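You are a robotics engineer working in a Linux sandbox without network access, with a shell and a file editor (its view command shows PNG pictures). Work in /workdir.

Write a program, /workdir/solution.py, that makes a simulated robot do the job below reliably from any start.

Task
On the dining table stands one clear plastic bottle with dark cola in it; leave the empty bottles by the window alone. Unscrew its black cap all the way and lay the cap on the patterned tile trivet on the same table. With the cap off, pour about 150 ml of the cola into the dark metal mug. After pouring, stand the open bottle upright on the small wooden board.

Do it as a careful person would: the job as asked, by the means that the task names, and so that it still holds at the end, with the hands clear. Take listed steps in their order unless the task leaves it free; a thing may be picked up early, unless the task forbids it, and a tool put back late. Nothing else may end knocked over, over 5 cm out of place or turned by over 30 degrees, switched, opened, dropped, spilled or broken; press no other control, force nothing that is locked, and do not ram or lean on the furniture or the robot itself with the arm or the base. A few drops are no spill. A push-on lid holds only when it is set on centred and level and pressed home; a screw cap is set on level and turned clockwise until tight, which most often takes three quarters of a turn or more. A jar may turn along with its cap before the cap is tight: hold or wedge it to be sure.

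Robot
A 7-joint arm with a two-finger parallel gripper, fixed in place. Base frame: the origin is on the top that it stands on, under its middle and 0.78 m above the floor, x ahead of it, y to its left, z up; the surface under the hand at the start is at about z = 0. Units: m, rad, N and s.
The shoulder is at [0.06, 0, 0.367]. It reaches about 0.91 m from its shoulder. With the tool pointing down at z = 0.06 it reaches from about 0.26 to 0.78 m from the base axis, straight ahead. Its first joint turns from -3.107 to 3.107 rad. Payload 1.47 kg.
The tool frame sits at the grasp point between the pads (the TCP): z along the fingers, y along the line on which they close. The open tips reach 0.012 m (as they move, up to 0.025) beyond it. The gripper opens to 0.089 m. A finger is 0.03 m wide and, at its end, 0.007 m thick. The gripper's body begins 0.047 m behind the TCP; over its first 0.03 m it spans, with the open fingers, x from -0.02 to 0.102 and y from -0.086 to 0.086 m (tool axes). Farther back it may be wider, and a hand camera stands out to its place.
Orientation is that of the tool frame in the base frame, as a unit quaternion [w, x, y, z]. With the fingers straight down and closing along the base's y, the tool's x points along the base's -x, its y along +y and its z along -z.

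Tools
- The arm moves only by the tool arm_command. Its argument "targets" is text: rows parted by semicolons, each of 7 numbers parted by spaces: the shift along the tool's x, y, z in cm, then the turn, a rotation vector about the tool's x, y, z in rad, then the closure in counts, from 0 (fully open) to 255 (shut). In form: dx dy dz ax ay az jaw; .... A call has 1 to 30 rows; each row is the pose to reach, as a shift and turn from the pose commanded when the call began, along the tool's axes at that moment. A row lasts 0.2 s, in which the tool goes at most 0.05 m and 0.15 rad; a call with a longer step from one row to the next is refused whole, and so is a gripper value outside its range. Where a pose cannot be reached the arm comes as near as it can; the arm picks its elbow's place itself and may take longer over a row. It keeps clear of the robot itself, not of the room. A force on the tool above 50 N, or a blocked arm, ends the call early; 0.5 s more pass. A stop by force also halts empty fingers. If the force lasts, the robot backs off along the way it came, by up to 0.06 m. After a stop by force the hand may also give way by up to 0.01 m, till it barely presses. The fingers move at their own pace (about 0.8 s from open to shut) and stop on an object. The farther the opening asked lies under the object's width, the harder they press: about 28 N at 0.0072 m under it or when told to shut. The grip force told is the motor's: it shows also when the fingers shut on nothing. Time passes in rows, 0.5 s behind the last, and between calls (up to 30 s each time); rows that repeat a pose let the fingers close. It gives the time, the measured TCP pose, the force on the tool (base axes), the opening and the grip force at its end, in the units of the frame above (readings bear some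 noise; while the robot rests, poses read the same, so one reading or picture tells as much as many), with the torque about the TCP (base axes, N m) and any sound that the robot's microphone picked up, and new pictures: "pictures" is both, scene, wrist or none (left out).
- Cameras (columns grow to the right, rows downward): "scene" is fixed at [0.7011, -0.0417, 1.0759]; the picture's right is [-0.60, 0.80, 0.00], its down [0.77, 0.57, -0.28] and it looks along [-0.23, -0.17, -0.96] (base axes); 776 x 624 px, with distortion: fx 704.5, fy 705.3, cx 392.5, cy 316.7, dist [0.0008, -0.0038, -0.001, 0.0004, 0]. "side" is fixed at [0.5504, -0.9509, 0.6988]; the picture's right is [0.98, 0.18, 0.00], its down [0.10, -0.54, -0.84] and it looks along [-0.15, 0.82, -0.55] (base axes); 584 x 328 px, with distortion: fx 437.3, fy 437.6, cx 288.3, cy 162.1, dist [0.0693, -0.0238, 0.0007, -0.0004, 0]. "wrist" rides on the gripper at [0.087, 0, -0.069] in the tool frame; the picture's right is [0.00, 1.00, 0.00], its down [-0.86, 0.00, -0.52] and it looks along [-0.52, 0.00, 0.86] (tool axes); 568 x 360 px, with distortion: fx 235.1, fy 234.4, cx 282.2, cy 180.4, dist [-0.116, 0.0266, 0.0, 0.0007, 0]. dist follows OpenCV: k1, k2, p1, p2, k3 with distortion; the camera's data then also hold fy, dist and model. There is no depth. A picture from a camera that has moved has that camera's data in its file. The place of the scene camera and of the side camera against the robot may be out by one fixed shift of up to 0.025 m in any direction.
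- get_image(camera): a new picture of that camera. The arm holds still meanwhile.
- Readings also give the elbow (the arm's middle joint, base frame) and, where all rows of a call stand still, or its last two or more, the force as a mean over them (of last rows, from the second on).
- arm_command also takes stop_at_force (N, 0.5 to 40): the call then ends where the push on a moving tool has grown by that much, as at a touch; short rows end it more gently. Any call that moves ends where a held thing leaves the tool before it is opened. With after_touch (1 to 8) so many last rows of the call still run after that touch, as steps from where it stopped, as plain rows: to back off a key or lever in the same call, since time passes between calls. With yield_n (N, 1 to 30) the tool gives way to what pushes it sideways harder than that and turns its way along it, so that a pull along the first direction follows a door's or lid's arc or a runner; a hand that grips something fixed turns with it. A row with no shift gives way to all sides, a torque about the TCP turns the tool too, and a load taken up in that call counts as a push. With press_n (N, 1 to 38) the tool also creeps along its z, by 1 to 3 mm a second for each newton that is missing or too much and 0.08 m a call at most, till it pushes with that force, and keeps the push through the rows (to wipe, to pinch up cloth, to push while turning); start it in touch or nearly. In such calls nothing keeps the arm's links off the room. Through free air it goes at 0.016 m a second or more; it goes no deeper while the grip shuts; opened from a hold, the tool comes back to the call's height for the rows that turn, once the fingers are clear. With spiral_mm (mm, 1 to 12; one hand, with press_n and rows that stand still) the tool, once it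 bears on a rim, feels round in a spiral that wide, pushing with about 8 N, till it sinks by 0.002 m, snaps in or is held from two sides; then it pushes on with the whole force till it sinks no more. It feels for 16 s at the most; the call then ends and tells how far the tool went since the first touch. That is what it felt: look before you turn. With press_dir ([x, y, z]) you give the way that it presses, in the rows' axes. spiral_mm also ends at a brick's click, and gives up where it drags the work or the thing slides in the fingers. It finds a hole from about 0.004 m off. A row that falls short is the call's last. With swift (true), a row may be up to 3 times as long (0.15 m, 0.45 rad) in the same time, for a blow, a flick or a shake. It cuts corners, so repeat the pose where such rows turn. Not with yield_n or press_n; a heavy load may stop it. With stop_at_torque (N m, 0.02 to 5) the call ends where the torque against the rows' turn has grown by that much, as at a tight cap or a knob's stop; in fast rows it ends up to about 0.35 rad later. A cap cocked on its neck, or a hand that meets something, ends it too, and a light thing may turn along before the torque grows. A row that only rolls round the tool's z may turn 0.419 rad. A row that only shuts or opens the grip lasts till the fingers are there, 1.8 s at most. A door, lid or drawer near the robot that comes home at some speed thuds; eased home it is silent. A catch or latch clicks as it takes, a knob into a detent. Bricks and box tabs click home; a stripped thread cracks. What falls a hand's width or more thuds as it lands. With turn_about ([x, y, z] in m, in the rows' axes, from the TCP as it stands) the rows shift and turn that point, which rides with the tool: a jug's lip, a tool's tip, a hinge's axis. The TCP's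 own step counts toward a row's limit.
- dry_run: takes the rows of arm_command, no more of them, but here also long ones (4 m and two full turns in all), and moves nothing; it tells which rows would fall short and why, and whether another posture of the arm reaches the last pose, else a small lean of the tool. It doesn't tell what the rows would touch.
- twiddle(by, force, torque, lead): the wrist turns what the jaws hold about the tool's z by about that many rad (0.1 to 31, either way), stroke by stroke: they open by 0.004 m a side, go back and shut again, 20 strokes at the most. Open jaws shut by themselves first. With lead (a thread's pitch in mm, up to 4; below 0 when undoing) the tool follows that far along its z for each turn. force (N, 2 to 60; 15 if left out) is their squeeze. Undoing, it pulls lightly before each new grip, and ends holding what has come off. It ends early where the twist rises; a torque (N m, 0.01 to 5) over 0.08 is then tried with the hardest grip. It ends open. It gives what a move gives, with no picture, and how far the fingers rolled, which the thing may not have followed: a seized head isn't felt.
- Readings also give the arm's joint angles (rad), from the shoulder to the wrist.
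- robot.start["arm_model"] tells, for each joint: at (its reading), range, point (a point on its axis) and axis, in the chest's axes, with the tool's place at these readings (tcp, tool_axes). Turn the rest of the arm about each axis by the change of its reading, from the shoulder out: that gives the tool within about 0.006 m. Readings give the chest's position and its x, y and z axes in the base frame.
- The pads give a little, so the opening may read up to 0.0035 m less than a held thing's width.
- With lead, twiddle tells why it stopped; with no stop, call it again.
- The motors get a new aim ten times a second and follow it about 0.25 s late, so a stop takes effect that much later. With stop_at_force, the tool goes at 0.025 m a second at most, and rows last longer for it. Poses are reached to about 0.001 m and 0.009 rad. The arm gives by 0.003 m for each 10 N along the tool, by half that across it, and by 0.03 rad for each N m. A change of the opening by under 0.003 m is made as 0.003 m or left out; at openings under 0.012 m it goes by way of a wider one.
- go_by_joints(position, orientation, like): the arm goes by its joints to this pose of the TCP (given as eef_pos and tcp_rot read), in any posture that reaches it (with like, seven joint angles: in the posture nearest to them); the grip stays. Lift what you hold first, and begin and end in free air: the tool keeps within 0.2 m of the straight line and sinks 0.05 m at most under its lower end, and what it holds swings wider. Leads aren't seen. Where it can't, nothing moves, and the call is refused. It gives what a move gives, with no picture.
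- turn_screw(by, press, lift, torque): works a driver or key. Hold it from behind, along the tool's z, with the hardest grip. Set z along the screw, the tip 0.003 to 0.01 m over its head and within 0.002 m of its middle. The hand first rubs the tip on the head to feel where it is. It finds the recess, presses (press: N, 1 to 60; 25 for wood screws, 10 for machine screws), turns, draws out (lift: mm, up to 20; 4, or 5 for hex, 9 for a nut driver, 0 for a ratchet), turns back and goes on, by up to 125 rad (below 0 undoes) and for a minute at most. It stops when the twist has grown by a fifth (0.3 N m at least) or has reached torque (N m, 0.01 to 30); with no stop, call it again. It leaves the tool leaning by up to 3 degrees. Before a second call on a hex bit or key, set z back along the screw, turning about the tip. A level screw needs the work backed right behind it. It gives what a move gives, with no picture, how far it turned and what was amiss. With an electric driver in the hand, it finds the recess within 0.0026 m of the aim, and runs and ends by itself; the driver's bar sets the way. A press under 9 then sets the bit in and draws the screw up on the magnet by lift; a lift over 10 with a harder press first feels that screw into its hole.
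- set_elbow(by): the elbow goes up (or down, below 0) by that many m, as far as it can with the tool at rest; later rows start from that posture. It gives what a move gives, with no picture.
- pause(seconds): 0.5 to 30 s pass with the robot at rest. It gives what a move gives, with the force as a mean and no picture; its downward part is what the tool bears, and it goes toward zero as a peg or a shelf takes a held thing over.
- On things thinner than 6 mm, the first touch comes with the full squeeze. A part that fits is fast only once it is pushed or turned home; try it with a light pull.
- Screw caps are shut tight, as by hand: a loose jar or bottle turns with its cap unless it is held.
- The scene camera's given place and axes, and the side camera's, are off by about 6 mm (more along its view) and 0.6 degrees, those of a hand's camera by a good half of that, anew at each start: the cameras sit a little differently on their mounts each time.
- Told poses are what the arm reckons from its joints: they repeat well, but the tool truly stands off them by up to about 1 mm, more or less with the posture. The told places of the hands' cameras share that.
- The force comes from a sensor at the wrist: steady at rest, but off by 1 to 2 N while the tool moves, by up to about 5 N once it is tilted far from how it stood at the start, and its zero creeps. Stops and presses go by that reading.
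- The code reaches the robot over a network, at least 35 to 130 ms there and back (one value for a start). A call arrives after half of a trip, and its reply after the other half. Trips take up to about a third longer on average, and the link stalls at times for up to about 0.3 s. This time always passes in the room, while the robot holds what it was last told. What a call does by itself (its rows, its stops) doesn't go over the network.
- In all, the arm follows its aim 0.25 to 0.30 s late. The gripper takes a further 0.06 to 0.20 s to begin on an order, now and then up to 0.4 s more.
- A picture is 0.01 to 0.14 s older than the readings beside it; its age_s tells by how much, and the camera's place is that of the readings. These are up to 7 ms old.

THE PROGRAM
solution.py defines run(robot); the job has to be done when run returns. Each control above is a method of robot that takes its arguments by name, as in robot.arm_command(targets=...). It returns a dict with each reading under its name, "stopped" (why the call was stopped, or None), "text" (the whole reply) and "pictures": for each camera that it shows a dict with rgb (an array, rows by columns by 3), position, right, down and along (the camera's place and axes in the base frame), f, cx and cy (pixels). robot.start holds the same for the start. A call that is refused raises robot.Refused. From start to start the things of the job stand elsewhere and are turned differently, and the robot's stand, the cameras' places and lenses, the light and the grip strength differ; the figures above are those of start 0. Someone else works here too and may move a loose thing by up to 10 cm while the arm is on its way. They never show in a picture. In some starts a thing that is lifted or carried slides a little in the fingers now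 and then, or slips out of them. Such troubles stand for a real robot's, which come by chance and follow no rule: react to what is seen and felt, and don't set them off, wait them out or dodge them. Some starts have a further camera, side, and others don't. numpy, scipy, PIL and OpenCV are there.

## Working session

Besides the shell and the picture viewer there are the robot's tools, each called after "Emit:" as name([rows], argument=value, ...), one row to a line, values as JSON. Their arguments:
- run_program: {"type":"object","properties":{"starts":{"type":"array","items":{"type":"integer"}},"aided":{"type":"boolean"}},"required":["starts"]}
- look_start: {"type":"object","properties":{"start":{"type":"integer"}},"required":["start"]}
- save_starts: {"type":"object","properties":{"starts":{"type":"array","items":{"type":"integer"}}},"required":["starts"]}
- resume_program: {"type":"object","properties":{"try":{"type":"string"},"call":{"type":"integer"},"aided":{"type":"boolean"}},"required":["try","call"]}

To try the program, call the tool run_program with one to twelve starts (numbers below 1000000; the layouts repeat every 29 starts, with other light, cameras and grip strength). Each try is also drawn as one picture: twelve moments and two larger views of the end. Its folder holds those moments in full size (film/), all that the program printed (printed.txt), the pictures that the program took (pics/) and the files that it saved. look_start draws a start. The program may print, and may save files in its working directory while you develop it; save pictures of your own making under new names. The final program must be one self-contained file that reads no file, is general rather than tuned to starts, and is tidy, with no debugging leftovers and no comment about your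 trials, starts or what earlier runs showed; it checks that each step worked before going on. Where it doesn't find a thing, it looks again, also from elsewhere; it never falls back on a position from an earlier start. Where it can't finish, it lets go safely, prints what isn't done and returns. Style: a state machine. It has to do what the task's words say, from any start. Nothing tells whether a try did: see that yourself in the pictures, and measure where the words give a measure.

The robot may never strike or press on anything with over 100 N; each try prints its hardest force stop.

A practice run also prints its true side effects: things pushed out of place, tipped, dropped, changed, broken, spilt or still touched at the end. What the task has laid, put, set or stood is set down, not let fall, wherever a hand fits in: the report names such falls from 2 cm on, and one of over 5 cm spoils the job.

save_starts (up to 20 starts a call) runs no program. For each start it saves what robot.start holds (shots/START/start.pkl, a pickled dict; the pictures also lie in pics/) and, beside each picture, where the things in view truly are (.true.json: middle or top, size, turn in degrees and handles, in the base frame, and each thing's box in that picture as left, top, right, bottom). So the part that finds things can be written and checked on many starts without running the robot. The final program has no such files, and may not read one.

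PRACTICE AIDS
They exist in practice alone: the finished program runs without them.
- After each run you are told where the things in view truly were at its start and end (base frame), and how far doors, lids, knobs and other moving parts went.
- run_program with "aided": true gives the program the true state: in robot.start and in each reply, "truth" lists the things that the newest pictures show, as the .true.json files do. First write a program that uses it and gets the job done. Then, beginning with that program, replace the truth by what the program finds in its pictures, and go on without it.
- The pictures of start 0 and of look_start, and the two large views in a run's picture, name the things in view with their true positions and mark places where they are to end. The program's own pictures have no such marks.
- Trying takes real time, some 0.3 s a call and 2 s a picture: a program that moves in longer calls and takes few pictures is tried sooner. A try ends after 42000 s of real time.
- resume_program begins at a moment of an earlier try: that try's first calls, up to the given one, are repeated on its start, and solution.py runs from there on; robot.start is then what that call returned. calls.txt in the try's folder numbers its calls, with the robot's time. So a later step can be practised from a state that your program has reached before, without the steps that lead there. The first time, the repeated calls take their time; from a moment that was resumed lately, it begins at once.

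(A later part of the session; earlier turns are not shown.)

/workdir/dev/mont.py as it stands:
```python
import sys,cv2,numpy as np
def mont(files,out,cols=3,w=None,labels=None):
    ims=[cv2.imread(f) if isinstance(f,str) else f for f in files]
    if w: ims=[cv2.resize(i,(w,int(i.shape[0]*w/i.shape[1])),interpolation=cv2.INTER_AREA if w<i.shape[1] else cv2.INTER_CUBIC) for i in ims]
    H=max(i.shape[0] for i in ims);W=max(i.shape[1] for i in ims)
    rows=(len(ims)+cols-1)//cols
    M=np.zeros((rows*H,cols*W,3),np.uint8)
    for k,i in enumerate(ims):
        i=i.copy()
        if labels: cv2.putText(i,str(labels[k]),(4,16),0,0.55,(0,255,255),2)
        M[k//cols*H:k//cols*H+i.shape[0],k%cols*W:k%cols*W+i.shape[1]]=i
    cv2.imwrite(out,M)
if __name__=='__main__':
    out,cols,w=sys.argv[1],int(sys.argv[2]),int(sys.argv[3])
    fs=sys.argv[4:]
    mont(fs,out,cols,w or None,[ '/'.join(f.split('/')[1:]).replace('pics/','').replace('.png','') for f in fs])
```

View /workdir/view/a.png

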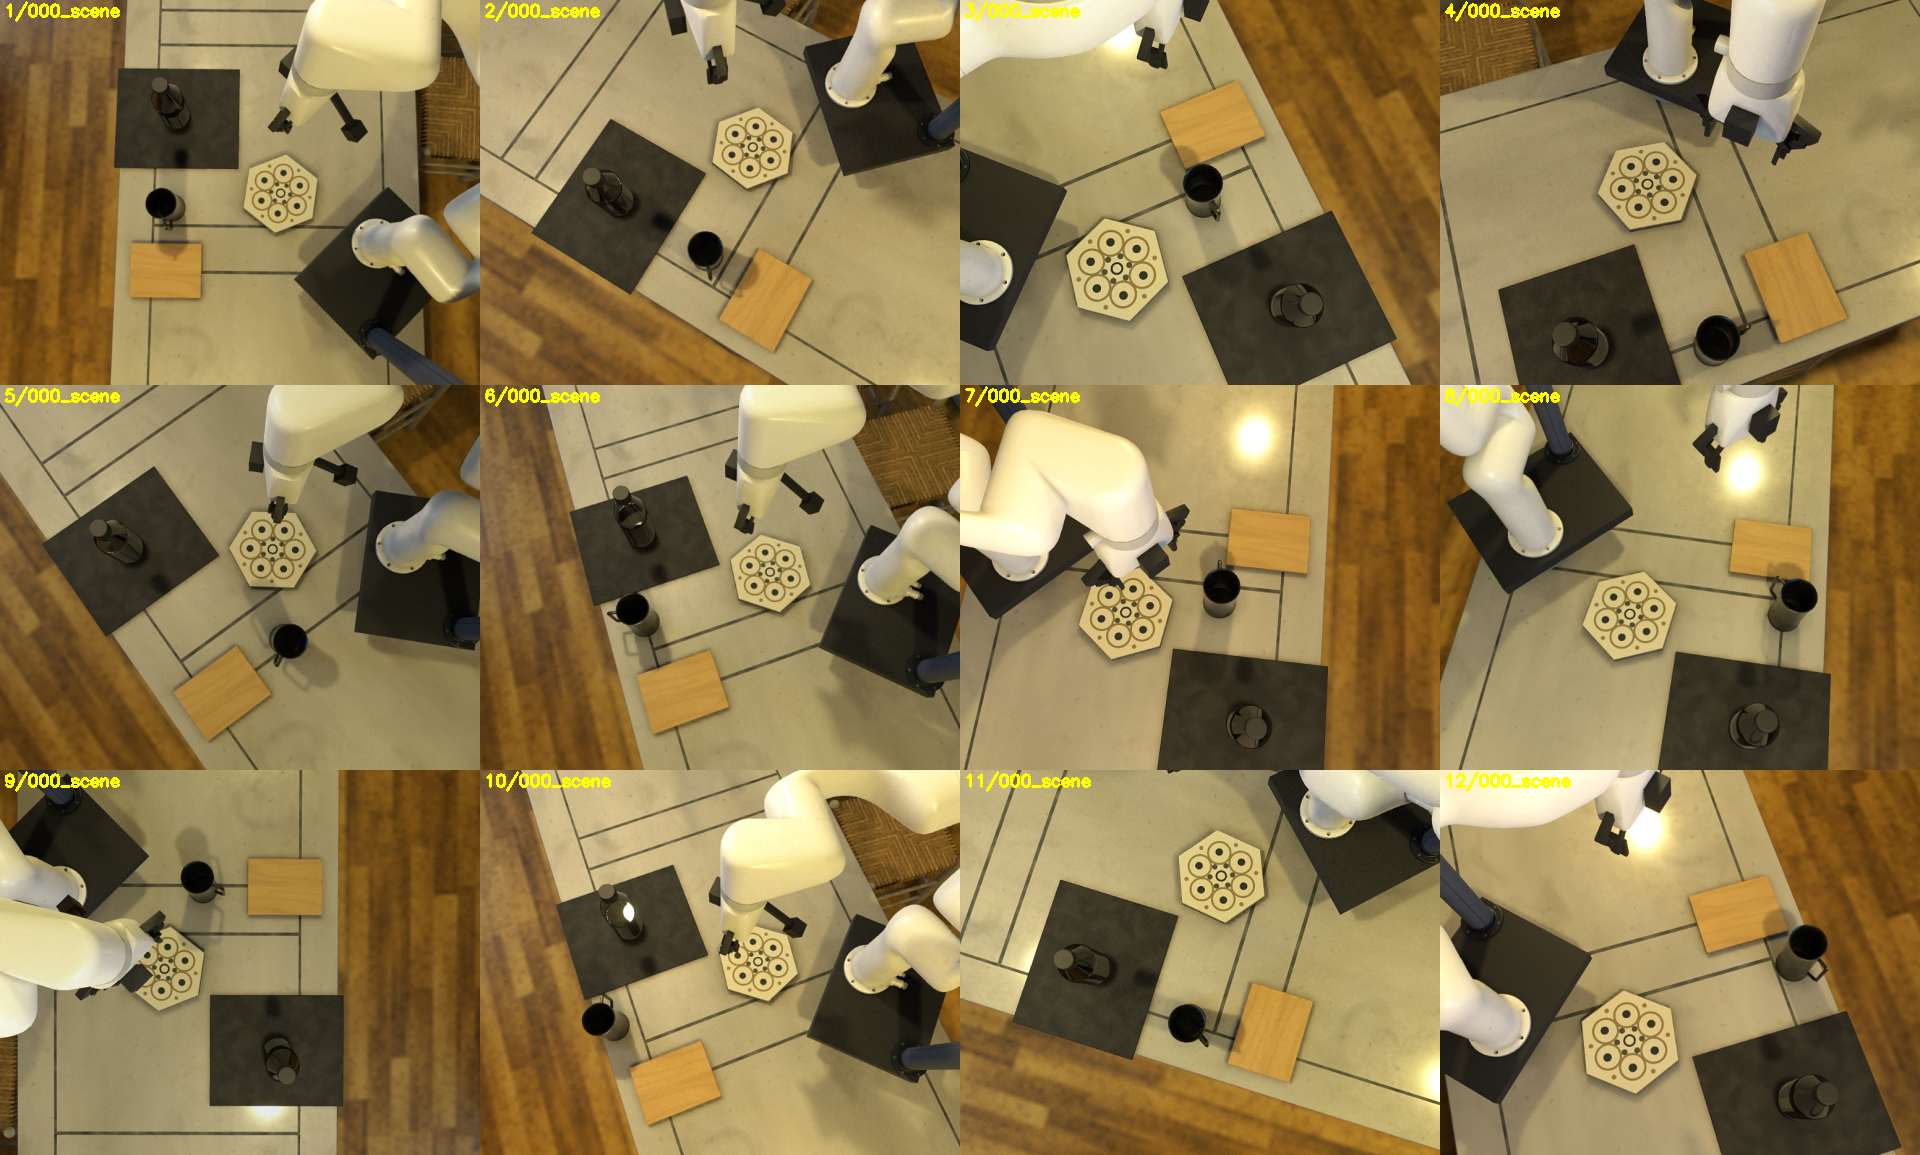

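View /workdir/view/b.png

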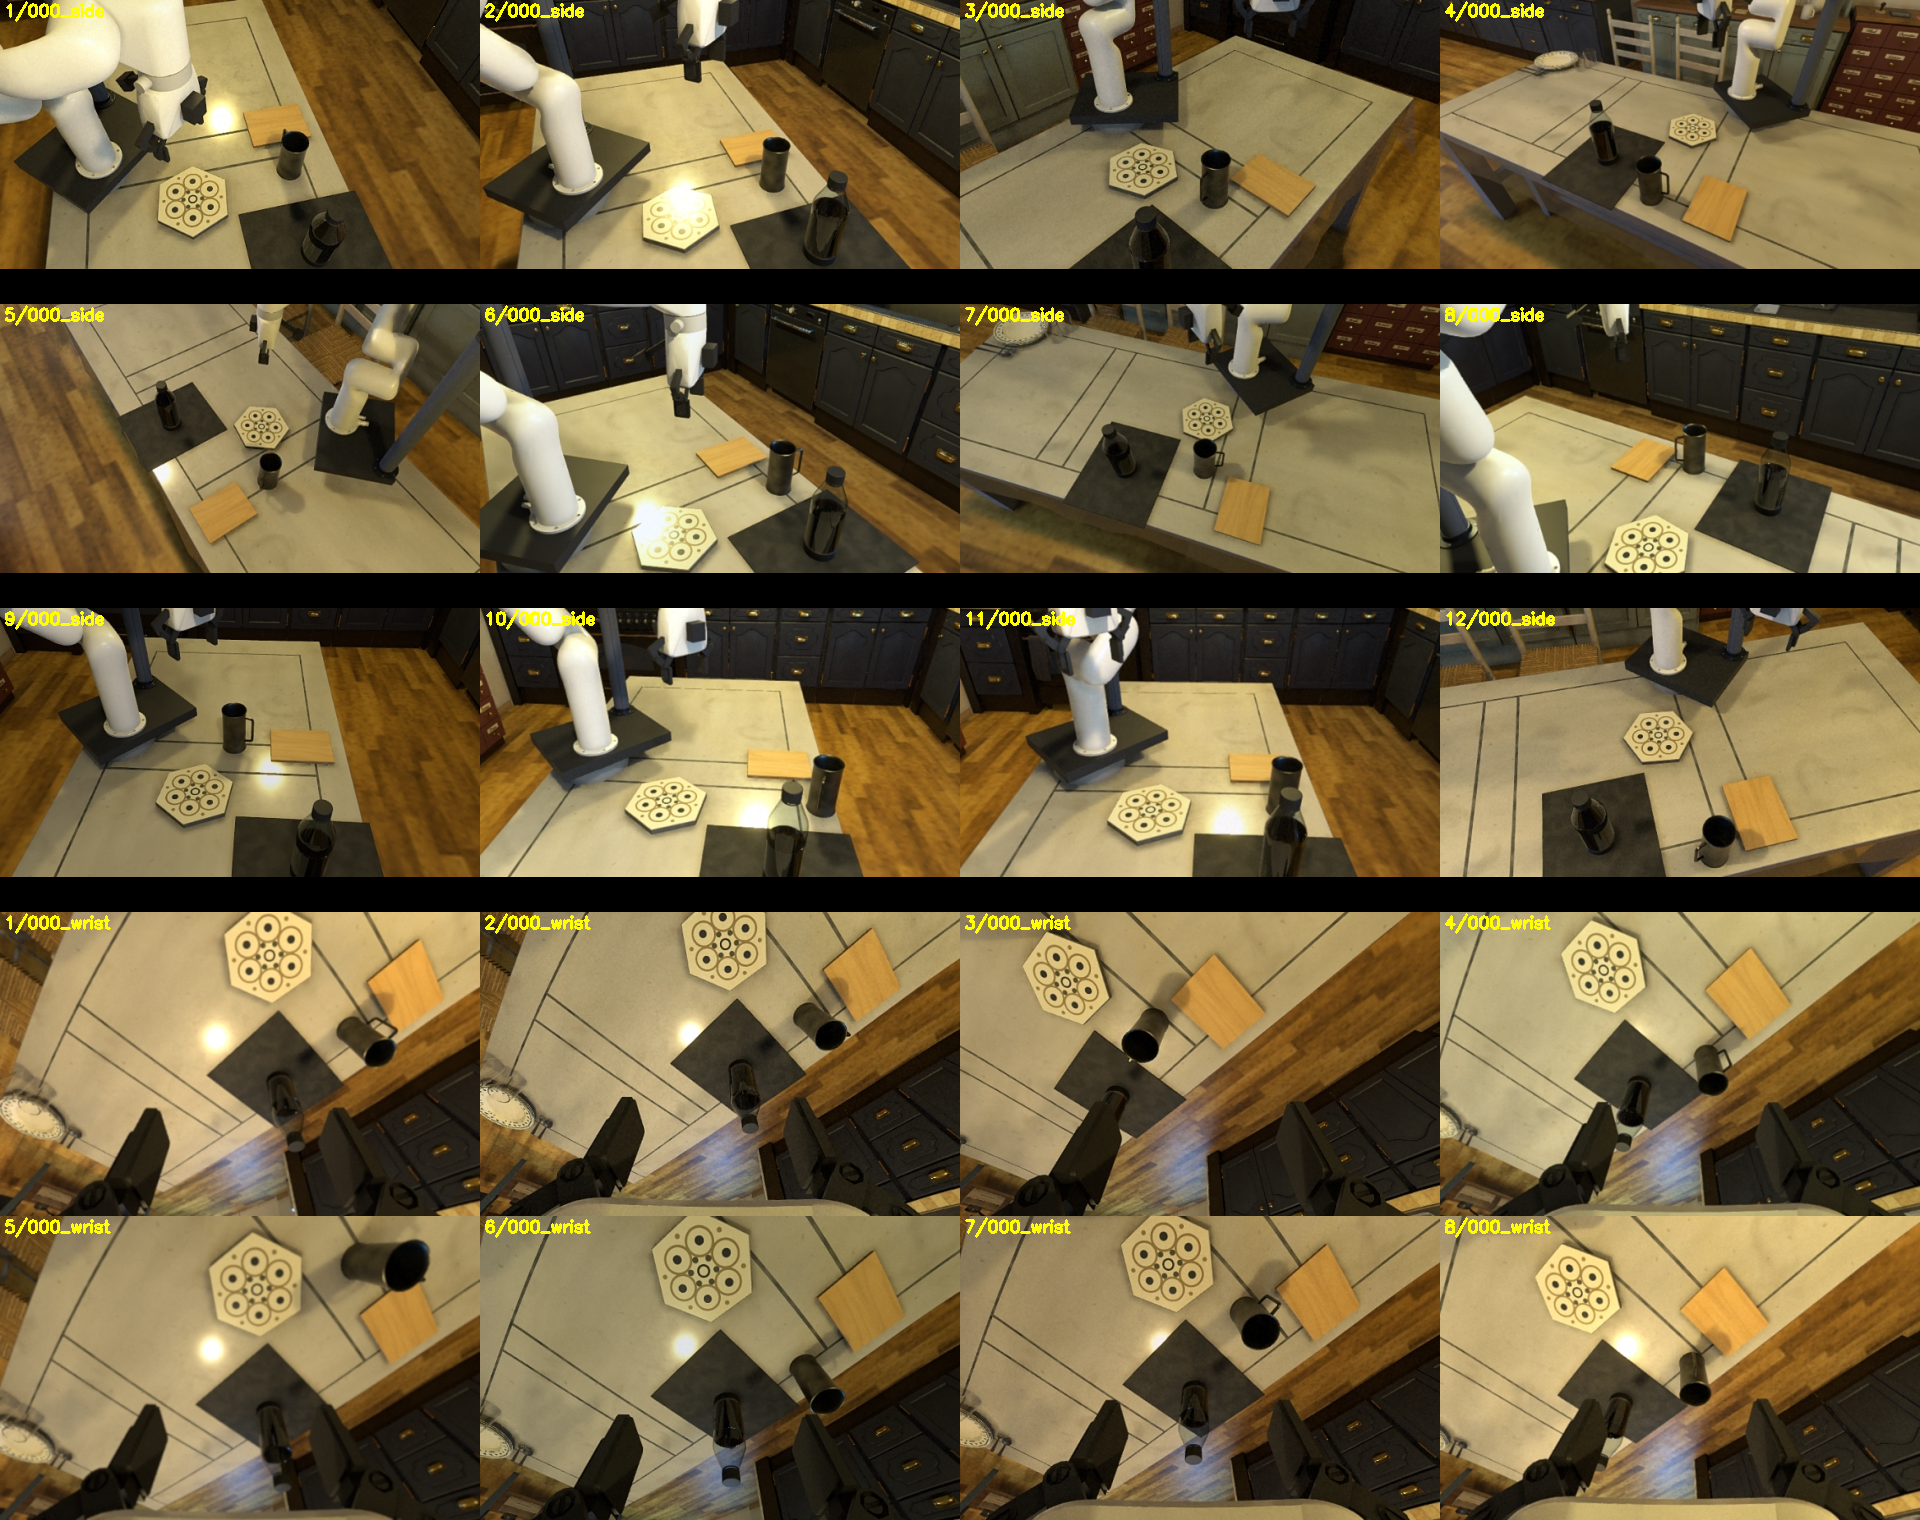

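```bash
cd /workdir; cat > dev/lib.py <<'E'
import numpy as np, cv2, pickle, time
from scipy.spatial.transform import Rotation as Rot
np.set_printoptions(precision=4, suppress=True, linewidth=160)
UP=np.array([0,0,1.])
def q2R(q): return Rot.from_quat([q[1],q[2],q[3],q[0]]).as_matrix()
def R2q(R):
    x,y,z,w=Rot.from_matrix(R).as_quat(); return [float(w),float(x),float(y),float(z)]
def rv(v): return Rot.from_rotvec(v).as_matrix()
def logR(R): return Rot.from_matrix(R).as_rotvec()
def down(az): return rv([0,0,az])@np.diag([-1.,1,-1])
def level(az,pitch=0.,roll=0.):
    z=np.array([np.cos(az)*np.cos(pitch),np.sin(az)*np.cos(pitch),-np.sin(pitch)])
    y=np.array([np.sin(az),-np.cos(az),0]); x=np.cross(y,z)
    return np.c_[x,y,z]@rv([0,0,roll])
class Kin:
    def __init__(s,start):
        m=start['arm_model']; c=np.array(start['chest position'])
        s.at=np.array(m['at']); s.rng=np.array(m['range']); s.pt=np.array(m['point'])+c
        s.ax=np.array(m['axis']); s.ax/=np.linalg.norm(s.ax,axis=1)[:,None]
        s.tcp=np.array(m['tcp'])+c; s.R0=np.array(m['tool_axes']).T
    def fk(s,q):
        R=np.eye(3); t=np.zeros(3); P=[];A=[]
        for i in range(7):
            P.append(R@s.pt[i]+t); A.append(R@s.ax[i])
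            Ri=rv(s.ax[i]*(q[i]-s.at[i])); t=t+R@(s.pt[i]-Ri@s.pt[i]); R=R@Ri
        return R@s.tcp+t,R@s.R0,np.array(P),np.array(A)
    def ik(s,p,R,q0,it=60):
        q=np.array(q0,float)
        for _ in range(it):
            pp,RR,P,A=s.fk(q); e=np.r_[p-pp,0.3*logR(R@RR.T)]
            if np.linalg.norm(e)<1e-4: break
            J=np.r_[np.cross(A,pp-P).T,0.3*A.T]
            dq=J.T@np.linalg.solve(J@J.T+1e-4*np.eye(6),e)
            dq*=min(1,0.3/np.abs(dq).max())
            q=np.clip(q+dq,s.rng[:,0],s.rng[:,1])
        return q,np.linalg.norm(e)
class Arm:
    def __init__(s,robot):
        s.r=robot; s.jaw=0; s.n=0; s.take(robot.start); s.sync(); s.log=[]
    def take(s,o):
        s.o=o; s.p=np.array(o['eef_pos']); s.R=q2R(o['tcp_rot']); s.q=np.array(o['joint angles']); return o
    def sync(s): s.cp=s.p.copy(); s.cR=s.R.copy()
    def rows(s,poses,**kw):
        rows=[]
        for p,R,j in poses:
            d=s.cR.T@(p-s.cp)*100; a=logR(s.cR.T@R)
            rows.append(' '.join('%.4f'%v for v in [*d,*a])+' %d'%j)
        o=s.take(s.r.arm_command(targets='; '.join(rows),**kw))
        s.cp,s.cR,s.jaw=poses[-1]
        if o['stopped'] or 'press_n' in kw or 'yield_n' in kw: s.sync()
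        return o
    def move(s,p=None,R=None,jaw=None,v=0.04,w=0.12,hold=0,**kw):
        p=s.cp if p is None else np.array(p,float); R=s.cR if R is None else R; jaw=s.jaw if jaw is None else jaw
        a=logR(s.cR.T@R); n=max(1,int(np.ceil(max(np.linalg.norm(p-s.cp)/v,np.linalg.norm(a)/w))))
        poses=[(s.cp+(p-s.cp)*k/n,s.cR@rv(a*k/n),jaw) for k in range(1,n+1)]+[(p,R,jaw)]*hold
        for i in range(0,len(poses),30):
            o=s.rows(poses[i:i+30],**kw)
            if o['stopped']: break
        return o
    def call(s,name,**kw):
        o=s.take(getattr(s.r,name)(**kw)); s.sync(); return o
    def show(s,tag=''):
        o=s.o; print(tag,'t',o['time'],'p',s.p,'F',o['ft_force'],'M',o['moment'],'w',o['grip_width'],o['grasp_force'],'q',s.q,o['stopped'])
def things(o): return {t['name']:t for t in (o['truth']['things'] if isinstance(o['truth'],dict) else o['truth'])}
E
cat > dev/e1.py <<'E'
def run(robot):
    a=Arm(robot); print(robot.start['truth'])
    T=things(robot.start); b=np.array(T['soda bottle']['centre']); cap=np.r_[b[:2],0.245]
    az=np.arctan2(b[1],b[0]-0.06); u=np.array([np.cos(az),np.sin(az),0])
    o=a.move(cap-0.15*u+[0,0,0.09],down(az),pictures='both'); print(o['text'])
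    o=a.move(cap+[0,0,0.06],down(az),pictures='wrist'); a.show()
    o=a.move(cap+[0,0,0.003],v=0.02,pictures='wrist'); a.show()
    o=a.move(jaw=255,pictures='both'); print(o['text'])
    o=a.move(hold=5,press_n=30); print(o['text'])
    for k in range(10):
        o=a.move(R=rv([0,0,0.2])@a.cR,w=0.05,press_n=30,pictures='none'); a.show(); print(things(o) if 'truth' in o else None)
    print(o['text'])
    o=robot.get_image(camera='side'); print(o['text'],o['truth'])
    o=a.call('twiddle',by=-12,force=20,lead=-3); print(o['text'])
    o=robot.get_image(camera='wrist'); print(o['text'],o['truth'])
E
cat dev/lib.py dev/e1.py > solution.py
```

```text
(no output)
```

Emit:
run_program(starts=[0], aided=true)

```text
start 0: the program ran to its end; ended at 70 s after 18 calls; force stops 0; side effects: soda bottle is still touched; soda bottle/cap is still touched; picture: runs/003_start0/film.png
truly, at the start (base frame, m): soda bottle middle [0.58, -0.45, 0.129], turned 0.0 degrees; middle pewter measure middle [0.642, -0.183, 0.075], turned -31.0 degrees; small board middle [0.6, -0.01, 0.006], turned 0.0 degrees; lid middle [0.58, -0.45, 0.245], turned 0.0 degrees; tile trivet middle [0.28, -0.23, 0.008], turned 22.0 degrees
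truly, at the end (base frame, m): soda bottle middle [0.549, -0.463, 0.129], turned -90.0 degrees; middle pewter measure middle [0.642, -0.183, 0.075], turned -31.0 degrees; small board middle [0.6, -0.01, 0.006], turned 0.0 degrees; lid middle [0.548, -0.463, 0.245], turned -90.0 degrees; rubber drip mat middle [0.58, -0.45, 0.003], turned 0.0 degrees
016]}}
time: 25.2
eef_pos: [0.5867, -0.4549, 0.247]
tcp_rot: [0.017, -0.599, 0.801, 0.009]
ft_force: [3.4, -2.8, 28.9]
moment: [-0.01, -0.08, -0.01]
grip_width: 0.0371
grasp_force: 28.1
joint angles: [-0.689, 0.976, -0.08, 0.799, 0.106, 1.381, 1.101]
elbow: [0.2669, -0.1761, 0.4879]
joints allow a turn about the tool's z of: [2.094, -4.363]
chest position: [-0.0002, 0.0003, 0.367]
chest axes: [[1.0, 0.0, 0.0006], [0.0, 1.0, -0.0004], [-0.0006, 0.0004, 1.0]]
taken [{'name': 'soda bottle', 'centre': [0.587, -0.455, 0.129], 'size': [0.08, 0.08, 0.248], 'yaw': 115.0, 'tilt': 0, 'foot_top_z': [0.005, 0.253]}, {'name': 'middle pewter measure', 'centre': [0.642, -0.183, 0.075], 'size': [0.108, 0.08, 0.151], 'yaw': -31.0, 'tilt': 0, 'foot_top_z': [0.0, 0.151]}, {'name': 'small board', 'centre': [0.6, -0.01, 0.006], 'size': [0.2, 0.15, 0.012], 'yaw': 0.0, 'tilt': 0, 'foot_top_z': [0.0, 0.012]}, {'name': 'lid', 'centre': [0.587, -0.454, 0.245], 'size': [0.038, 0.038, 0.024], 'yaw': 115.0, 'tilt': 0, 'foot_top_z': [0.233, 0.257]}, {'name': 'rubber drip mat', 'centre': [0.58, -0.45, 0.003], 'size': [0.36, 0.3, 0.005], 'yaw': 0.0, 'tilt': 0, 'foot_top_z': [0.0, 0.005]}, {'name': 'tile trivet', 'centre': [0.28, -0.23, 0.008], 'size': [0.23, 0.199, 0.016], 'yaw': 22.0, 'tilt': 0, 'foot_top_z': [0.0, 0.016]}]
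time: 70.1
eef_pos: [0.5825, -0.4626, 0.2482]
tcp_rot: [-0.027, 0.959, 0.282, -0.002]
ft_force: [1.4, -0.1, 0.0]
mean force: [1.26, 0.09, 0.22]
moment: [0.0, 0.02, 0.0]
grip_width: 0.0
grasp_force: 21.0
joint angles: [-0.761, 1.108, 0.096, 0.55, -0.059, 1.532, -1.286]
elbow: [0.2699, -0.1929, 0.4509]
chest position: [0.0, 0.0002, 0.367]
chest axes: [[1.0, 0.0, 0.0], [0.0, 1.0, 0.0], [0.0, 0.0, 1.0]]
fingers rolled: -2.723
strokes: 4
stopped: the grip shut on nothing
taken [{'name': 'soda bottle', 'centre': [0.549, -0.463, 0.129], 'size': [0.08, 0.08, 0.248], 'yaw': -90.0, 'tilt': 1, 'foot_top_z': [0.005, 0.254]}, {'name': 'middle pewter measure', 'centre': [0.642, -0.183, 0.075], 'size': [0.108, 0.08, 0.151], 'yaw': -31.0, 'tilt': 0, 'foot_top_z': [0.0, 0.151]}, {'name': 'small board', 'centre': [0.6, -0.01, 0.006], 'size': [0.2, 0.15, 0.012], 'yaw': 0.0, 'tilt': 0, 'foot_top_z': [0.0, 0.012]}, {'name': 'lid', 'centre': [0.548, -0.463, 0.245], 'size': [0.038, 0.038, 0.024], 'yaw': -90.0, 'tilt': 1, 'foot_top_z': [0.233, 0.257]}, {'name': 'rubber drip mat', 'centre': [0.58, -0.45, 0.003], 'size': [0.36, 0.3, 0.005], 'yaw': 0.0, 'tilt': 0, 'foot_top_z': [0.0, 0.005]}]
```

```bash
cd /workdir; cut -c1-330 runs/003_start0/printed.txt | head -100; ls runs/003_start0 runs/003_start0/pics; cat runs/003_start0/calls.txt | cut -c1-200
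```

```text
[{'name': 'soda bottle', 'centre': [0.58, -0.45, 0.129], 'size': [0.08, 0.08, 0.248], 'yaw': 0.0, 'tilt': 0, 'foot_top_z': [0.005, 0.253]}, {'name': 'middle pewter measure', 'centre': [0.642, -0.183, 0.075], 'size': [0.108, 0.08, 0.151], 'yaw': -31.0, 'tilt': 0, 'foot_top_z': [0.0, 0.151]}, {'name': 'small board', 'centre': [0.6
time: 2.1
eef_pos: [0.4669, -0.3517, 0.3347]
tcp_rot: [0.0, 0.349, 0.937, -0.001]
ft_force: [-0.1, 0.0, -0.3]
moment: [-0.01, -0.02, 0.0]
grip_width: 0.0887
grasp_force: 0.1
joint angles: [-0.276, 0.248, -0.489, 1.742, 0.124, 1.183, 3.056]
elbow: [0.166, -0.0559, 0.64]
joints allow a turn about the tool's z of: [0.0, -6.283]
chest position: [0.0, 0.0002, 0.367]
chest axes: [[1.0, 0.0001, 0.0], [-0.0001, 1.0, 0.0], [0.0, 0.0, 1.0]]
 t 3.7 p [ 0.5802 -0.4501  0.3043] F [0.0, 0.3, -0.4] M [-0.05, -0.01, 0.01] w 0.0887 0.1 q [-0.553  0.939 -0.405  0.744  0.323  1.504  3.032] None
 t 5.0 p [ 0.5802 -0.4498  0.2489] F [0.1, 0.0, 0.5] M [-0.02, 0.01, 0.0] w 0.0887 0.0 q [-0.51   0.922 -0.408  0.944  0.332  1.328  3.005] None
time: 7.2
eef_pos: [0.58, -0.4498, 0.2484]
tcp_rot: [0.001, 0.349, 0.937, -0.001]
ft_force: [-0.1, -0.1, 0.2]
mean force: [-0.05, -0.09, 0.13]
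moment: [-0.02, 0.01, -0.02]
grip_width: 0.0371
grasp_force: 28.3
joint angles: [-0.51, 0.922, -0.41, 0.946, 0.332, 1.328, 3.005]
elbow: [0.279, -0.1461, 0.5058]
joints allow a turn about the tool's z of: [0.0, -6.283]
chest position: [0.0, 0.0002, 0.367]
chest axes: [[1.0, 0.0, 0.0], [0.0, 1.0, 0.0], [0.0, 0.0, 1.0]]
time: 9.1
eef_pos: [0.5829, -0.4518, 0.2482]
tcp_rot: [0.01, 0.347, 0.938, -0.005]
ft_force: [-3.5, 3.4, 28.4]
mean force: [-3.08, 2.96, 19.81]
moment: [0.2, 0.2, 0.0]
grip_width: 0.0371
grasp_force: 27.8
joint angles: [-0.504, 0.916, -0.412, 0.963, 0.335, 1.297, 3.0]
elbow: [0.2791, -0.145, 0.507]
joints allow a turn about the tool's z of: [0.175, -6.283]
chest position: [-0.0002, 0.0003, 0.367]
chest axes: [[1.0, 0.0, 0.0006], [0.0, 1.0, -0.0004], [-0.0006, 0.0004, 1.0]]
 t 10.7 p [ 0.5821 -0.4552  0.2482] F [-4.7, 1.1, 30.0] M [0.05, 0.15, 0.0] w 0.0371 27.8 q [-0.522  0.909 -0.382  0.969  0.312  1.283  2.808] None
{'soda bottle': {'name': 'soda bottle', 'centre': [0.58, -0.455, 0.13], 'size': [0.08, 0.08, 0.248], 'yaw': 11.0, 'tilt': 1, 'foot_top_z': [0.005, 0.255]}, 'middle pewter measure': {'name': 'middle pewter measure', 'centre': [0.642, -0.183, 0.075], 'size': [0.108, 0.08, 0.151], 'yaw': -31.0, 'tilt': 0, 'foot_top_z': [0.0, 0.151]
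 t 12.4 p [ 0.5822 -0.4573  0.2481] F [-2.9, -3.1, 28.1] M [-0.16, -0.03, -0.01] w 0.0371 27.9 q [-0.539  0.902 -0.351  0.976  0.29   1.267  2.618] None
{'soda bottle': {'name': 'soda bottle', 'centre': [0.581, -0.459, 0.13], 'size': [0.08, 0.08, 0.248], 'yaw': 23.0, 'tilt': 1, 'foot_top_z': [0.005, 0.254]}, 'middle pewter measure': {'name': 'middle pewter measure', 'centre': [0.642, -0.183, 0.075], 'size': [0.108, 0.08, 0.151], 'yaw': -31.0, 'tilt': 0, 'foot_top_z': [0.0, 0.151
 t 14.1 p [ 0.5838 -0.4579  0.2479] F [-0.4, -4.4, 28.9] M [-0.25, -0.06, -0.01] w 0.0371 28.3 q [-0.557  0.897 -0.316  0.981  0.271  1.253  2.426] None
{'soda bottle': {'name': 'soda bottle', 'centre': [0.584, -0.461, 0.13], 'size': [0.08, 0.08, 0.248], 'yaw': 34.0, 'tilt': 1, 'foot_top_z': [0.004, 0.255]}, 'middle pewter measure': {'name': 'middle pewter measure', 'centre': [0.642, -0.183, 0.075], 'size': [0.108, 0.08, 0.151], 'yaw': -31.0, 'tilt': 0, 'foot_top_z': [0.0, 0.151
 t 15.7 p [ 0.5867 -0.4572  0.2478] F [2.6, -4.0, 29.8] M [-0.18, -0.24, -0.01] w 0.0371 27.7 q [-0.581  0.904 -0.278  0.958  0.253  1.264  2.238] None
{'soda bottle': {'name': 'soda bottle', 'centre': [0.588, -0.459, 0.13], 'size': [0.08, 0.08, 0.248], 'yaw': 46.0, 'tilt': 1, 'foot_top_z': [0.005, 0.255]}, 'middle pewter measure': {'name': 'middle pewter measure', 'centre': [0.642, -0.183, 0.075], 'size': [0.108, 0.08, 0.151], 'yaw': -31.0, 'tilt': 0, 'foot_top_z': [0.0, 0.151
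 t 17.2 p [ 0.5882 -0.4541  0.2477] F [4.2, -1.6, 29.7] M [-0.1, -0.12, -0.22] w 0.0371 28.0 q [-0.599  0.902 -0.241  0.956  0.236  1.267  2.051] None
{'soda bottle': {'name': 'soda bottle', 'centre': [0.591, -0.456, 0.13], 'size': [0.08, 0.08, 0.248], 'yaw': 57.0, 'tilt': 1, 'foot_top_z': [0.005, 0.254]}, 'middle pewter measure': {'name': 'middle pewter measure', 'centre': [0.642, -0.183, 0.075], 'size': [0.108, 0.08, 0.151], 'yaw': -31.0, 'tilt': 0, 'foot_top_z': [0.0, 0.151
 t 18.6 p [ 0.5892 -0.4498  0.2472] F [4.8, 3.0, 30.9] M [0.17, 0.15, -0.03] w 0.0371 27.0 q [-0.621  0.92  -0.201  0.916  0.211  1.306  1.855] None
{'soda bottle': {'name': 'soda bottle', 'centre': [0.59, -0.45, 0.129], 'size': [0.08, 0.08, 0.248], 'yaw': 69.0, 'tilt': 0, 'foot_top_z': [0.005, 0.253]}, 'middle pewter measure': {'name': 'middle pewter measure', 'centre': [0.642, -0.183, 0.075], 'size': [0.108, 0.08, 0.151], 'yaw': -31.0, 'tilt': 0, 'foot_top_z': [0.0, 0.151]
 t 20.3 p [ 0.5853 -0.4509  0.2471] F [-2.0, 5.7, 31.0] M [0.27, 0.22, -0.18] w 0.0371 27.6 q [-0.648  0.934 -0.168  0.883  0.19   1.34   1.672] None
{'soda bottle': {'name': 'soda bottle', 'centre': [0.585, -0.45, 0.129], 'size': [0.08, 0.08, 0.248], 'yaw': 80.0, 'tilt': 1, 'foot_top_z': [0.005, 0.254]}, 'middle pewter measure': {'name': 'middle pewter measure', 'centre': [0.642, -0.183, 0.075], 'size': [0.108, 0.08, 0.151], 'yaw': -31.0, 'tilt': 0, 'foot_top_z': [0.0, 0.151
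 t 21.9 p [ 0.583  -0.454   0.2472] F [-4.3, 1.9, 29.7] M [0.16, 0.07, -0.01] w 0.0371 28.2 q [-0.665  0.951 -0.14   0.85   0.157  1.361  1.473] None
{'soda bottle': {'name': 'soda bottle', 'centre': [0.582, -0.454, 0.129], 'size': [0.08, 0.08, 0.248], 'yaw': 92.0, 'tilt': 1, 'foot_top_z': [0.005, 0.254]}, 'middle pewter measure': {'name': 'middle pewter measure', 'centre': [0.642, -0.183, 0.075], 'size': [0.108, 0.08, 0.151], 'yaw': -31.0, 'tilt': 0, 'foot_top_z': [0.0, 0.15
 t 23.6 p [ 0.5827 -0.4571  0.2471] F [0.4, -4.7, 28.8] M [-0.02, 0.12, 0.0] w 0.0371 27.4 q [-0.681  0.956 -0.112  0.838  0.133  1.361  1.283] None
{'soda bottle': {'name': 'soda bottle', 'centre': [0.583, -0.457, 0.129], 'size': [0.08, 0.08, 0.248], 'yaw': 103.0, 'tilt': 0, 'foot_top_z': [0.005, 0.253]}, 'middle pewter measure': {'name': 'middle pewter measure', 'centre': [0.642, -0.183, 0.075], 'size': [0.108, 0.08, 0.151], 'yaw': -31.0, 'tilt': 0, 'foot_top_z': [0.0, 0.1
 t 25.2 p [ 0.5867 -0.4549  0.247 ] F [3.4, -2.8, 28.9] M [-0.01, -0.08, -0.01] w 0.0371 28.1 q [-0.689  0.976 -0.08   0.799  0.106  1.381  1.101] None
{'soda bottle': {'name': 'soda bottle', 'centre': [0.587, -0.455, 0.129], 'size': [0.08, 0.08, 0.248], 'yaw': 114.0, 'tilt': 0, 'foot_top_z': [0.005, 0.253]}, 'middle pewter measure': {'name': 'middle pewter measure', 'centre': [0.642, -0.183, 0.075], 'size': [0.108, 0.08, 0.151], 'yaw': -31.0, 'tilt': 0, 'foot_top_z': [0.0, 0.1
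time: 25.2
eef_pos: [0.5867, -0.4549, 0.247]
tcp_rot: [0.017, -0.599, 0.801, 0.009]
ft_force: [3.4, -2.8, 28.9]
moment: [-0.01, -0.08, -0.01]
grip_width: 0.0371
grasp_force: 28.1
joint angles: [-0.689, 0.976, -0.08, 0.799, 0.106, 1.381, 1.101]
elbow: [0.2669, -0.1761, 0.4879]
joints allow a turn about the tool's z of: [2.094, -4.363]
chest position: [-0.0002, 0.0003, 0.367]
chest axes: [[1.0, 0.0, 0.0006], [0.0, 1.0, -0.0004], [-0.0006, 0.0004, 1.0]]
taken [{'name': 'soda bottle', 'centre': [0.587, -0.455, 0.129], 'size': [0.08, 0.08, 0.248], 'yaw': 115.0, 'tilt': 0, 'foot_top_z': [0.005, 0.253]}, {'name': 'middle pewter measure', 'centre': [0.642, -0.183, 0.075], 'size': [0.108, 0.08, 0.151], 'yaw': -31.0, 'tilt': 0, 'foot_top_z': [0.0, 0.151]}, {'name': 'small board', 'cen
time: 70.1
eef_pos: [0.5825, -0.4626, 0.2482]
tcp_rot: [-0.027, 0.959, 0.282, -0.002]
ft_force: [1.4, -0.1, 0.0]
mean force: [1.26, 0.09, 0.22]
moment: [0.0, 0.02, 0.0]
grip_width: 0.0
grasp_force: 21.0
joint angles: [-0.761, 1.108, 0.096, 0.55, -0.059, 1.532, -1.286]
elbow: [0.2699, -0.1929, 0.4509]
chest position: [0.0, 0.0002, 0.367]
chest axes: [[1.0, 0.0, 0.0], [0.0, 1.0, 0.0], [0.0, 0.0, 1.0]]
fingers rolled: -2.723
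strokes: 4
stopped: the grip shut on nothing
taken [{'name': 'soda bottle', 'centre': [0.549, -0.463, 0.129], 'size': [0.08, 0.08, 0.248], 'yaw': -90.0, 'tilt': 1, 'foot_top_z': [0.005, 0.254]}, {'name': 'middle pewter measure', 'centre': [0.642, -0.183, 0.075], 'size': [0.108, 0.08, 0.151], 'yaw': -31.0, 'tilt': 0, 'foot_top_z': [0.0, 0.151]}, {'name': 'small board', 'cen
runs/003_start0:
calls.txt
film
film.png
pics
printed.txt
solution.py

runs/003_start0/pics:
000_scene.json
000_scene.png
000_side.json
000_side.png
000_wrist.json
000_wrist.png
001_scene.json
001_scene.png
001_wrist.json
001_wrist.png
002_wrist.json
002_wrist.png
003_wrist.json
003_wrist.png
004_scene.json
004_scene.png
004_wrist.json
004_wrist.png
019_side.json
019_side.png
022_wrist.json
022_wrist.png
1 2.1 s arm_command
2 3.7 s arm_command
3 5.0 s arm_command
4 7.2 s arm_command
5 9.1 s arm_command
6 10.7 s arm_command
7 12.4 s arm_command
8 14.1 s arm_command
9 15.7 s arm_command
10 17.2 s arm_command
11 18.6 s arm_command
12 20.3 s arm_command
13 21.9 s arm_command
14 23.6 s arm_command
15 25.2 s arm_command
16 25.4 s get_image
17 70.1 s twiddle
18 70.2 s get_image
```

View /workdir/runs/003_start0/film.png

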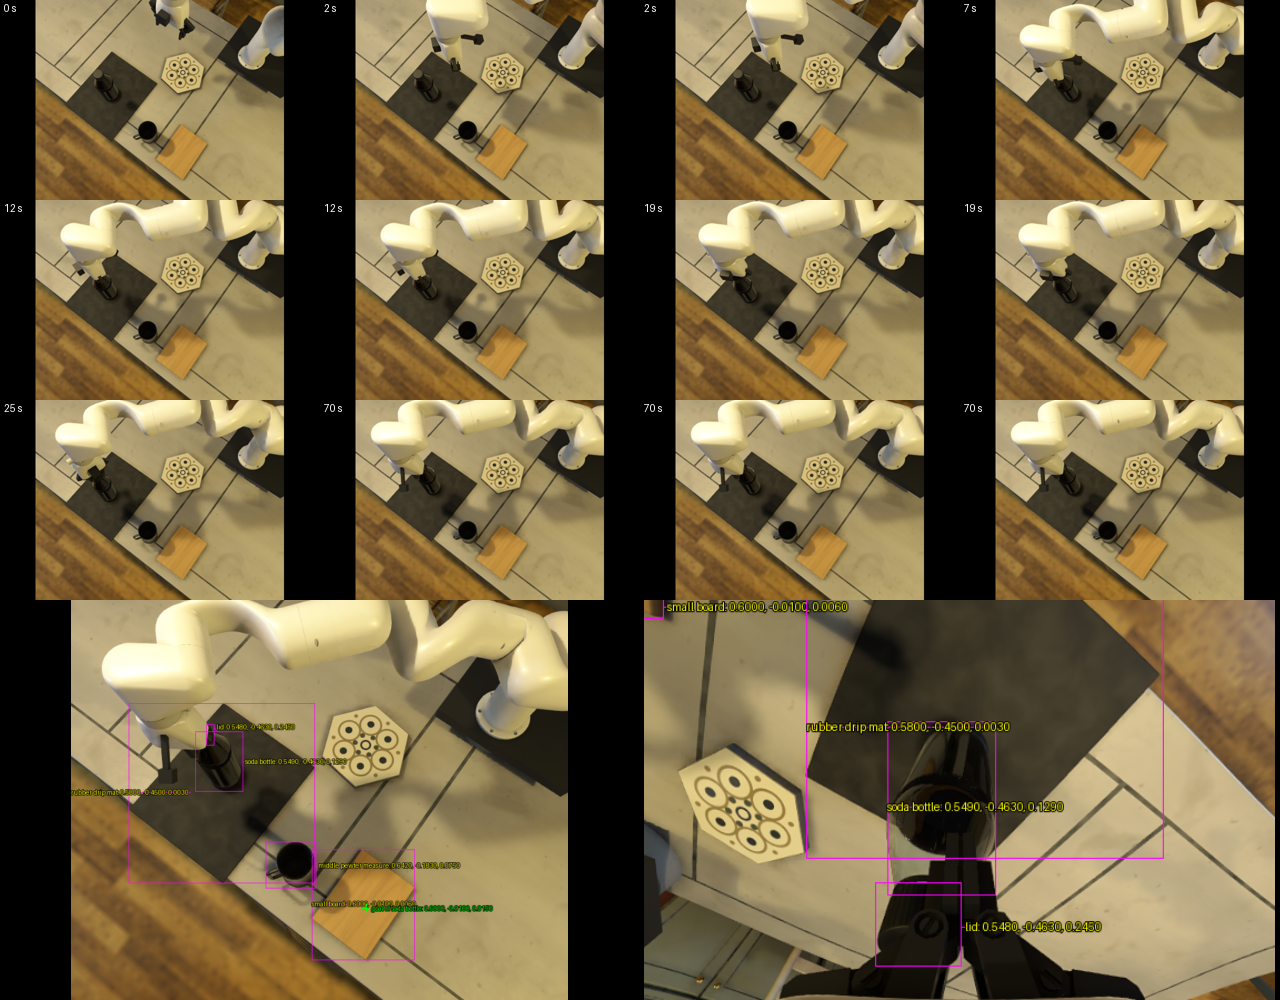

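```bash
cd /workdir; cat >> dev/lib.py <<'E'
def tr(o,names=('soda bottle','lid')):
    if not o.get('truth'): return ''
    T=things(o); return ' | '.join('%s %s yaw %s tilt %s'%(n[:6],T[n]['centre'],T[n]['yaw'],T[n]['tilt']) for n in names if n in T)
E
cat > dev/e2.py <<'E'
def run(robot):
    a=Arm(robot); p0=a.p.copy(); R0=down(np.arctan2(-0.45,0.52)); a.show()
    def step(ang,n=3,**kw):
        a.sync(); o=a.move(np.r_[p0[:2],a.p[2]],rv([0,0,ang])@R0,hold=n,w=0.04,pictures='none',**kw); a.show('%.2f'%ang); print('    ',logR(a.R@R0.T),tr(o)); return o
    for f in (10,20,30,30,30): step(0,press_n=f)
    for k in range(1,13): step(0.05*k,0,press_n=30)
    for k in range(3,8): step(0.3*k,0,press_n=15)
E
cat dev/lib.py dev/e2.py > solution.py; python3 dev/mont.py view/a.png 2 900 runs/003_start0/pics/00{1,2,3,4}_wrist.png
```

```text
(no output)
```

Emit:
resume_program(try="runs/003_start0", call=4, aided=true)

```text
start 0: the program ran to its end; ended at 39 s after 22 calls; force stops 0; side effects: soda bottle/cap is still touched; picture: runs/004_start0/film.png
truly, at the start (base frame, m): soda bottle middle [0.58, -0.45, 0.129], turned 0.0 degrees; middle pewter measure middle [0.642, -0.183, 0.075], turned -31.0 degrees; small board middle [0.6, -0.01, 0.006], turned 0.0 degrees; lid middle [0.58, -0.45, 0.245], turned 0.0 degrees; tile trivet middle [0.28, -0.23, 0.008], turned 22.0 degrees
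truly, at the end (base frame, m): soda bottle middle [0.577, -0.455, 0.13], turned 116.0 degrees; middle pewter measure middle [0.642, -0.183, 0.075], turned -31.0 degrees; small board middle [0.6, -0.01, 0.006], turned 0.0 degrees; lid middle [0.579, -0.452, 0.245], turned 119.0 degrees; rubber drip mat middle [0.58, -0.45, 0.003], turned 0.0 degrees; tile trivet middle [0.28, -0.23, 0.008], turned 22.0 degrees
d [0.58, -0.45, 0.245] yaw 22.0 tilt 1
0.45 t 24.1 p [ 0.5793 -0.4497  0.2097] F [0.1, 4.7, 30.1] M [0.0, 0.05, -0.03] w 0.0887 0.0 q [-0.532  0.934 -0.337  1.021  0.286  1.227  2.571] None
     [0.     0.     0.4465] soda b [0.579, -0.447, 0.13] yaw 23.0 tilt 1 | lid [0.579, -0.449, 0.245] yaw 25.0 tilt 1
0.50 t 25.2 p [ 0.5784 -0.4504  0.2098] F [-2.1, 4.0, 30.1] M [0.05, -0.08, -0.02] w 0.0887 0.1 q [-0.541  0.937 -0.328  1.014  0.278  1.234  2.519] None
     [0.0033 0.0031 0.5029] soda b [0.578, -0.448, 0.13] yaw 26.0 tilt 1 | lid [0.578, -0.45, 0.245] yaw 28.0 tilt 1
0.55 t 26.3 p [ 0.5791 -0.4503  0.2097] F [-3.0, 3.5, 30.5] M [0.06, 0.03, -0.08] w 0.0887 0.1 q [-0.543  0.935 -0.321  1.016  0.272  1.229  2.473] None
     [-0.0019  0.0007  0.5492] soda b [0.578, -0.448, 0.13] yaw 28.0 tilt 1 | lid [0.579, -0.45, 0.245] yaw 31.0 tilt 1
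0.60 t 27.3 p [ 0.5791 -0.4504  0.2097] F [-4.0, 2.7, 30.3] M [0.04, 0.06, -0.02] w 0.0887 0.1 q [-0.548  0.93  -0.312  1.021  0.269  1.223  2.429] None
     [-0.0002 -0.0064  0.5953] soda b [0.577, -0.449, 0.13] yaw 31.0 tilt 1 | lid [0.579, -0.45, 0.245] yaw 33.0 tilt 1
0.90 t 29.6 p [ 0.5785 -0.4504  0.21  ] F [0.0, -2.7, 14.7] M [0.01, -0.08, -0.05] w 0.0887 0.0 q [-0.572  0.935 -0.267  1.     0.218  1.239  2.147] None
     [0.0043 0.0116 0.9015] soda b [0.578, -0.452, 0.129] yaw 48.0 tilt 1 | lid [0.579, -0.45, 0.245] yaw 51.0 tilt 1
1.20 t 31.8 p [ 0.5823 -0.4472  0.2096] F [2.6, -1.4, 14.7] M [-0.04, -0.02, -0.05] w 0.0887 0.0 q [-0.595  0.93  -0.213  1.004  0.185  1.23   1.864] None
     [ 0.006  -0.0022  1.2023] soda b [0.584, -0.448, 0.129] yaw 66.0 tilt 1 | lid [0.582, -0.447, 0.245] yaw 68.0 tilt 1
1.50 t 34.1 p [ 0.5798 -0.4472  0.2099] F [-0.5, 3.6, 16.3] M [-0.09, 0.09, -0.13] w 0.0887 0.0 q [-0.62   0.908 -0.168  1.037  0.145  1.208  1.587] None
     [ 0.0013 -0.0028  1.4929] soda b [0.578, -0.446, 0.129] yaw 82.0 tilt 1 | lid [0.579, -0.447, 0.245] yaw 84.0 tilt 1
1.80 t 36.4 p [ 0.5772 -0.4523  0.21  ] F [-2.8, 0.7, 14.5] M [0.0, 0.02, -0.03] w 0.0887 0.1 q [-0.654  0.92  -0.12   1.009  0.101  1.222  1.286] None
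     [0.003  0.0014 1.8072] soda b [0.575, -0.452, 0.13] yaw 100.0 tilt 1 | lid [0.577, -0.452, 0.245] yaw 102.0 tilt 1
2.10 t 38.6 p [ 0.5797 -0.4519  0.2105] F [-2.0, -2.1, 15.2] M [-0.08, 0.02, -0.01] w 0.0887 0.0 q [-0.672  0.916 -0.077  1.014  0.056  1.21   1.021] None
     [-0.0043  0.0093  2.0944] soda b [0.577, -0.455, 0.13] yaw 116.0 tilt 2 | lid [0.579, -0.452, 0.245] yaw 119.0 tilt 2
```

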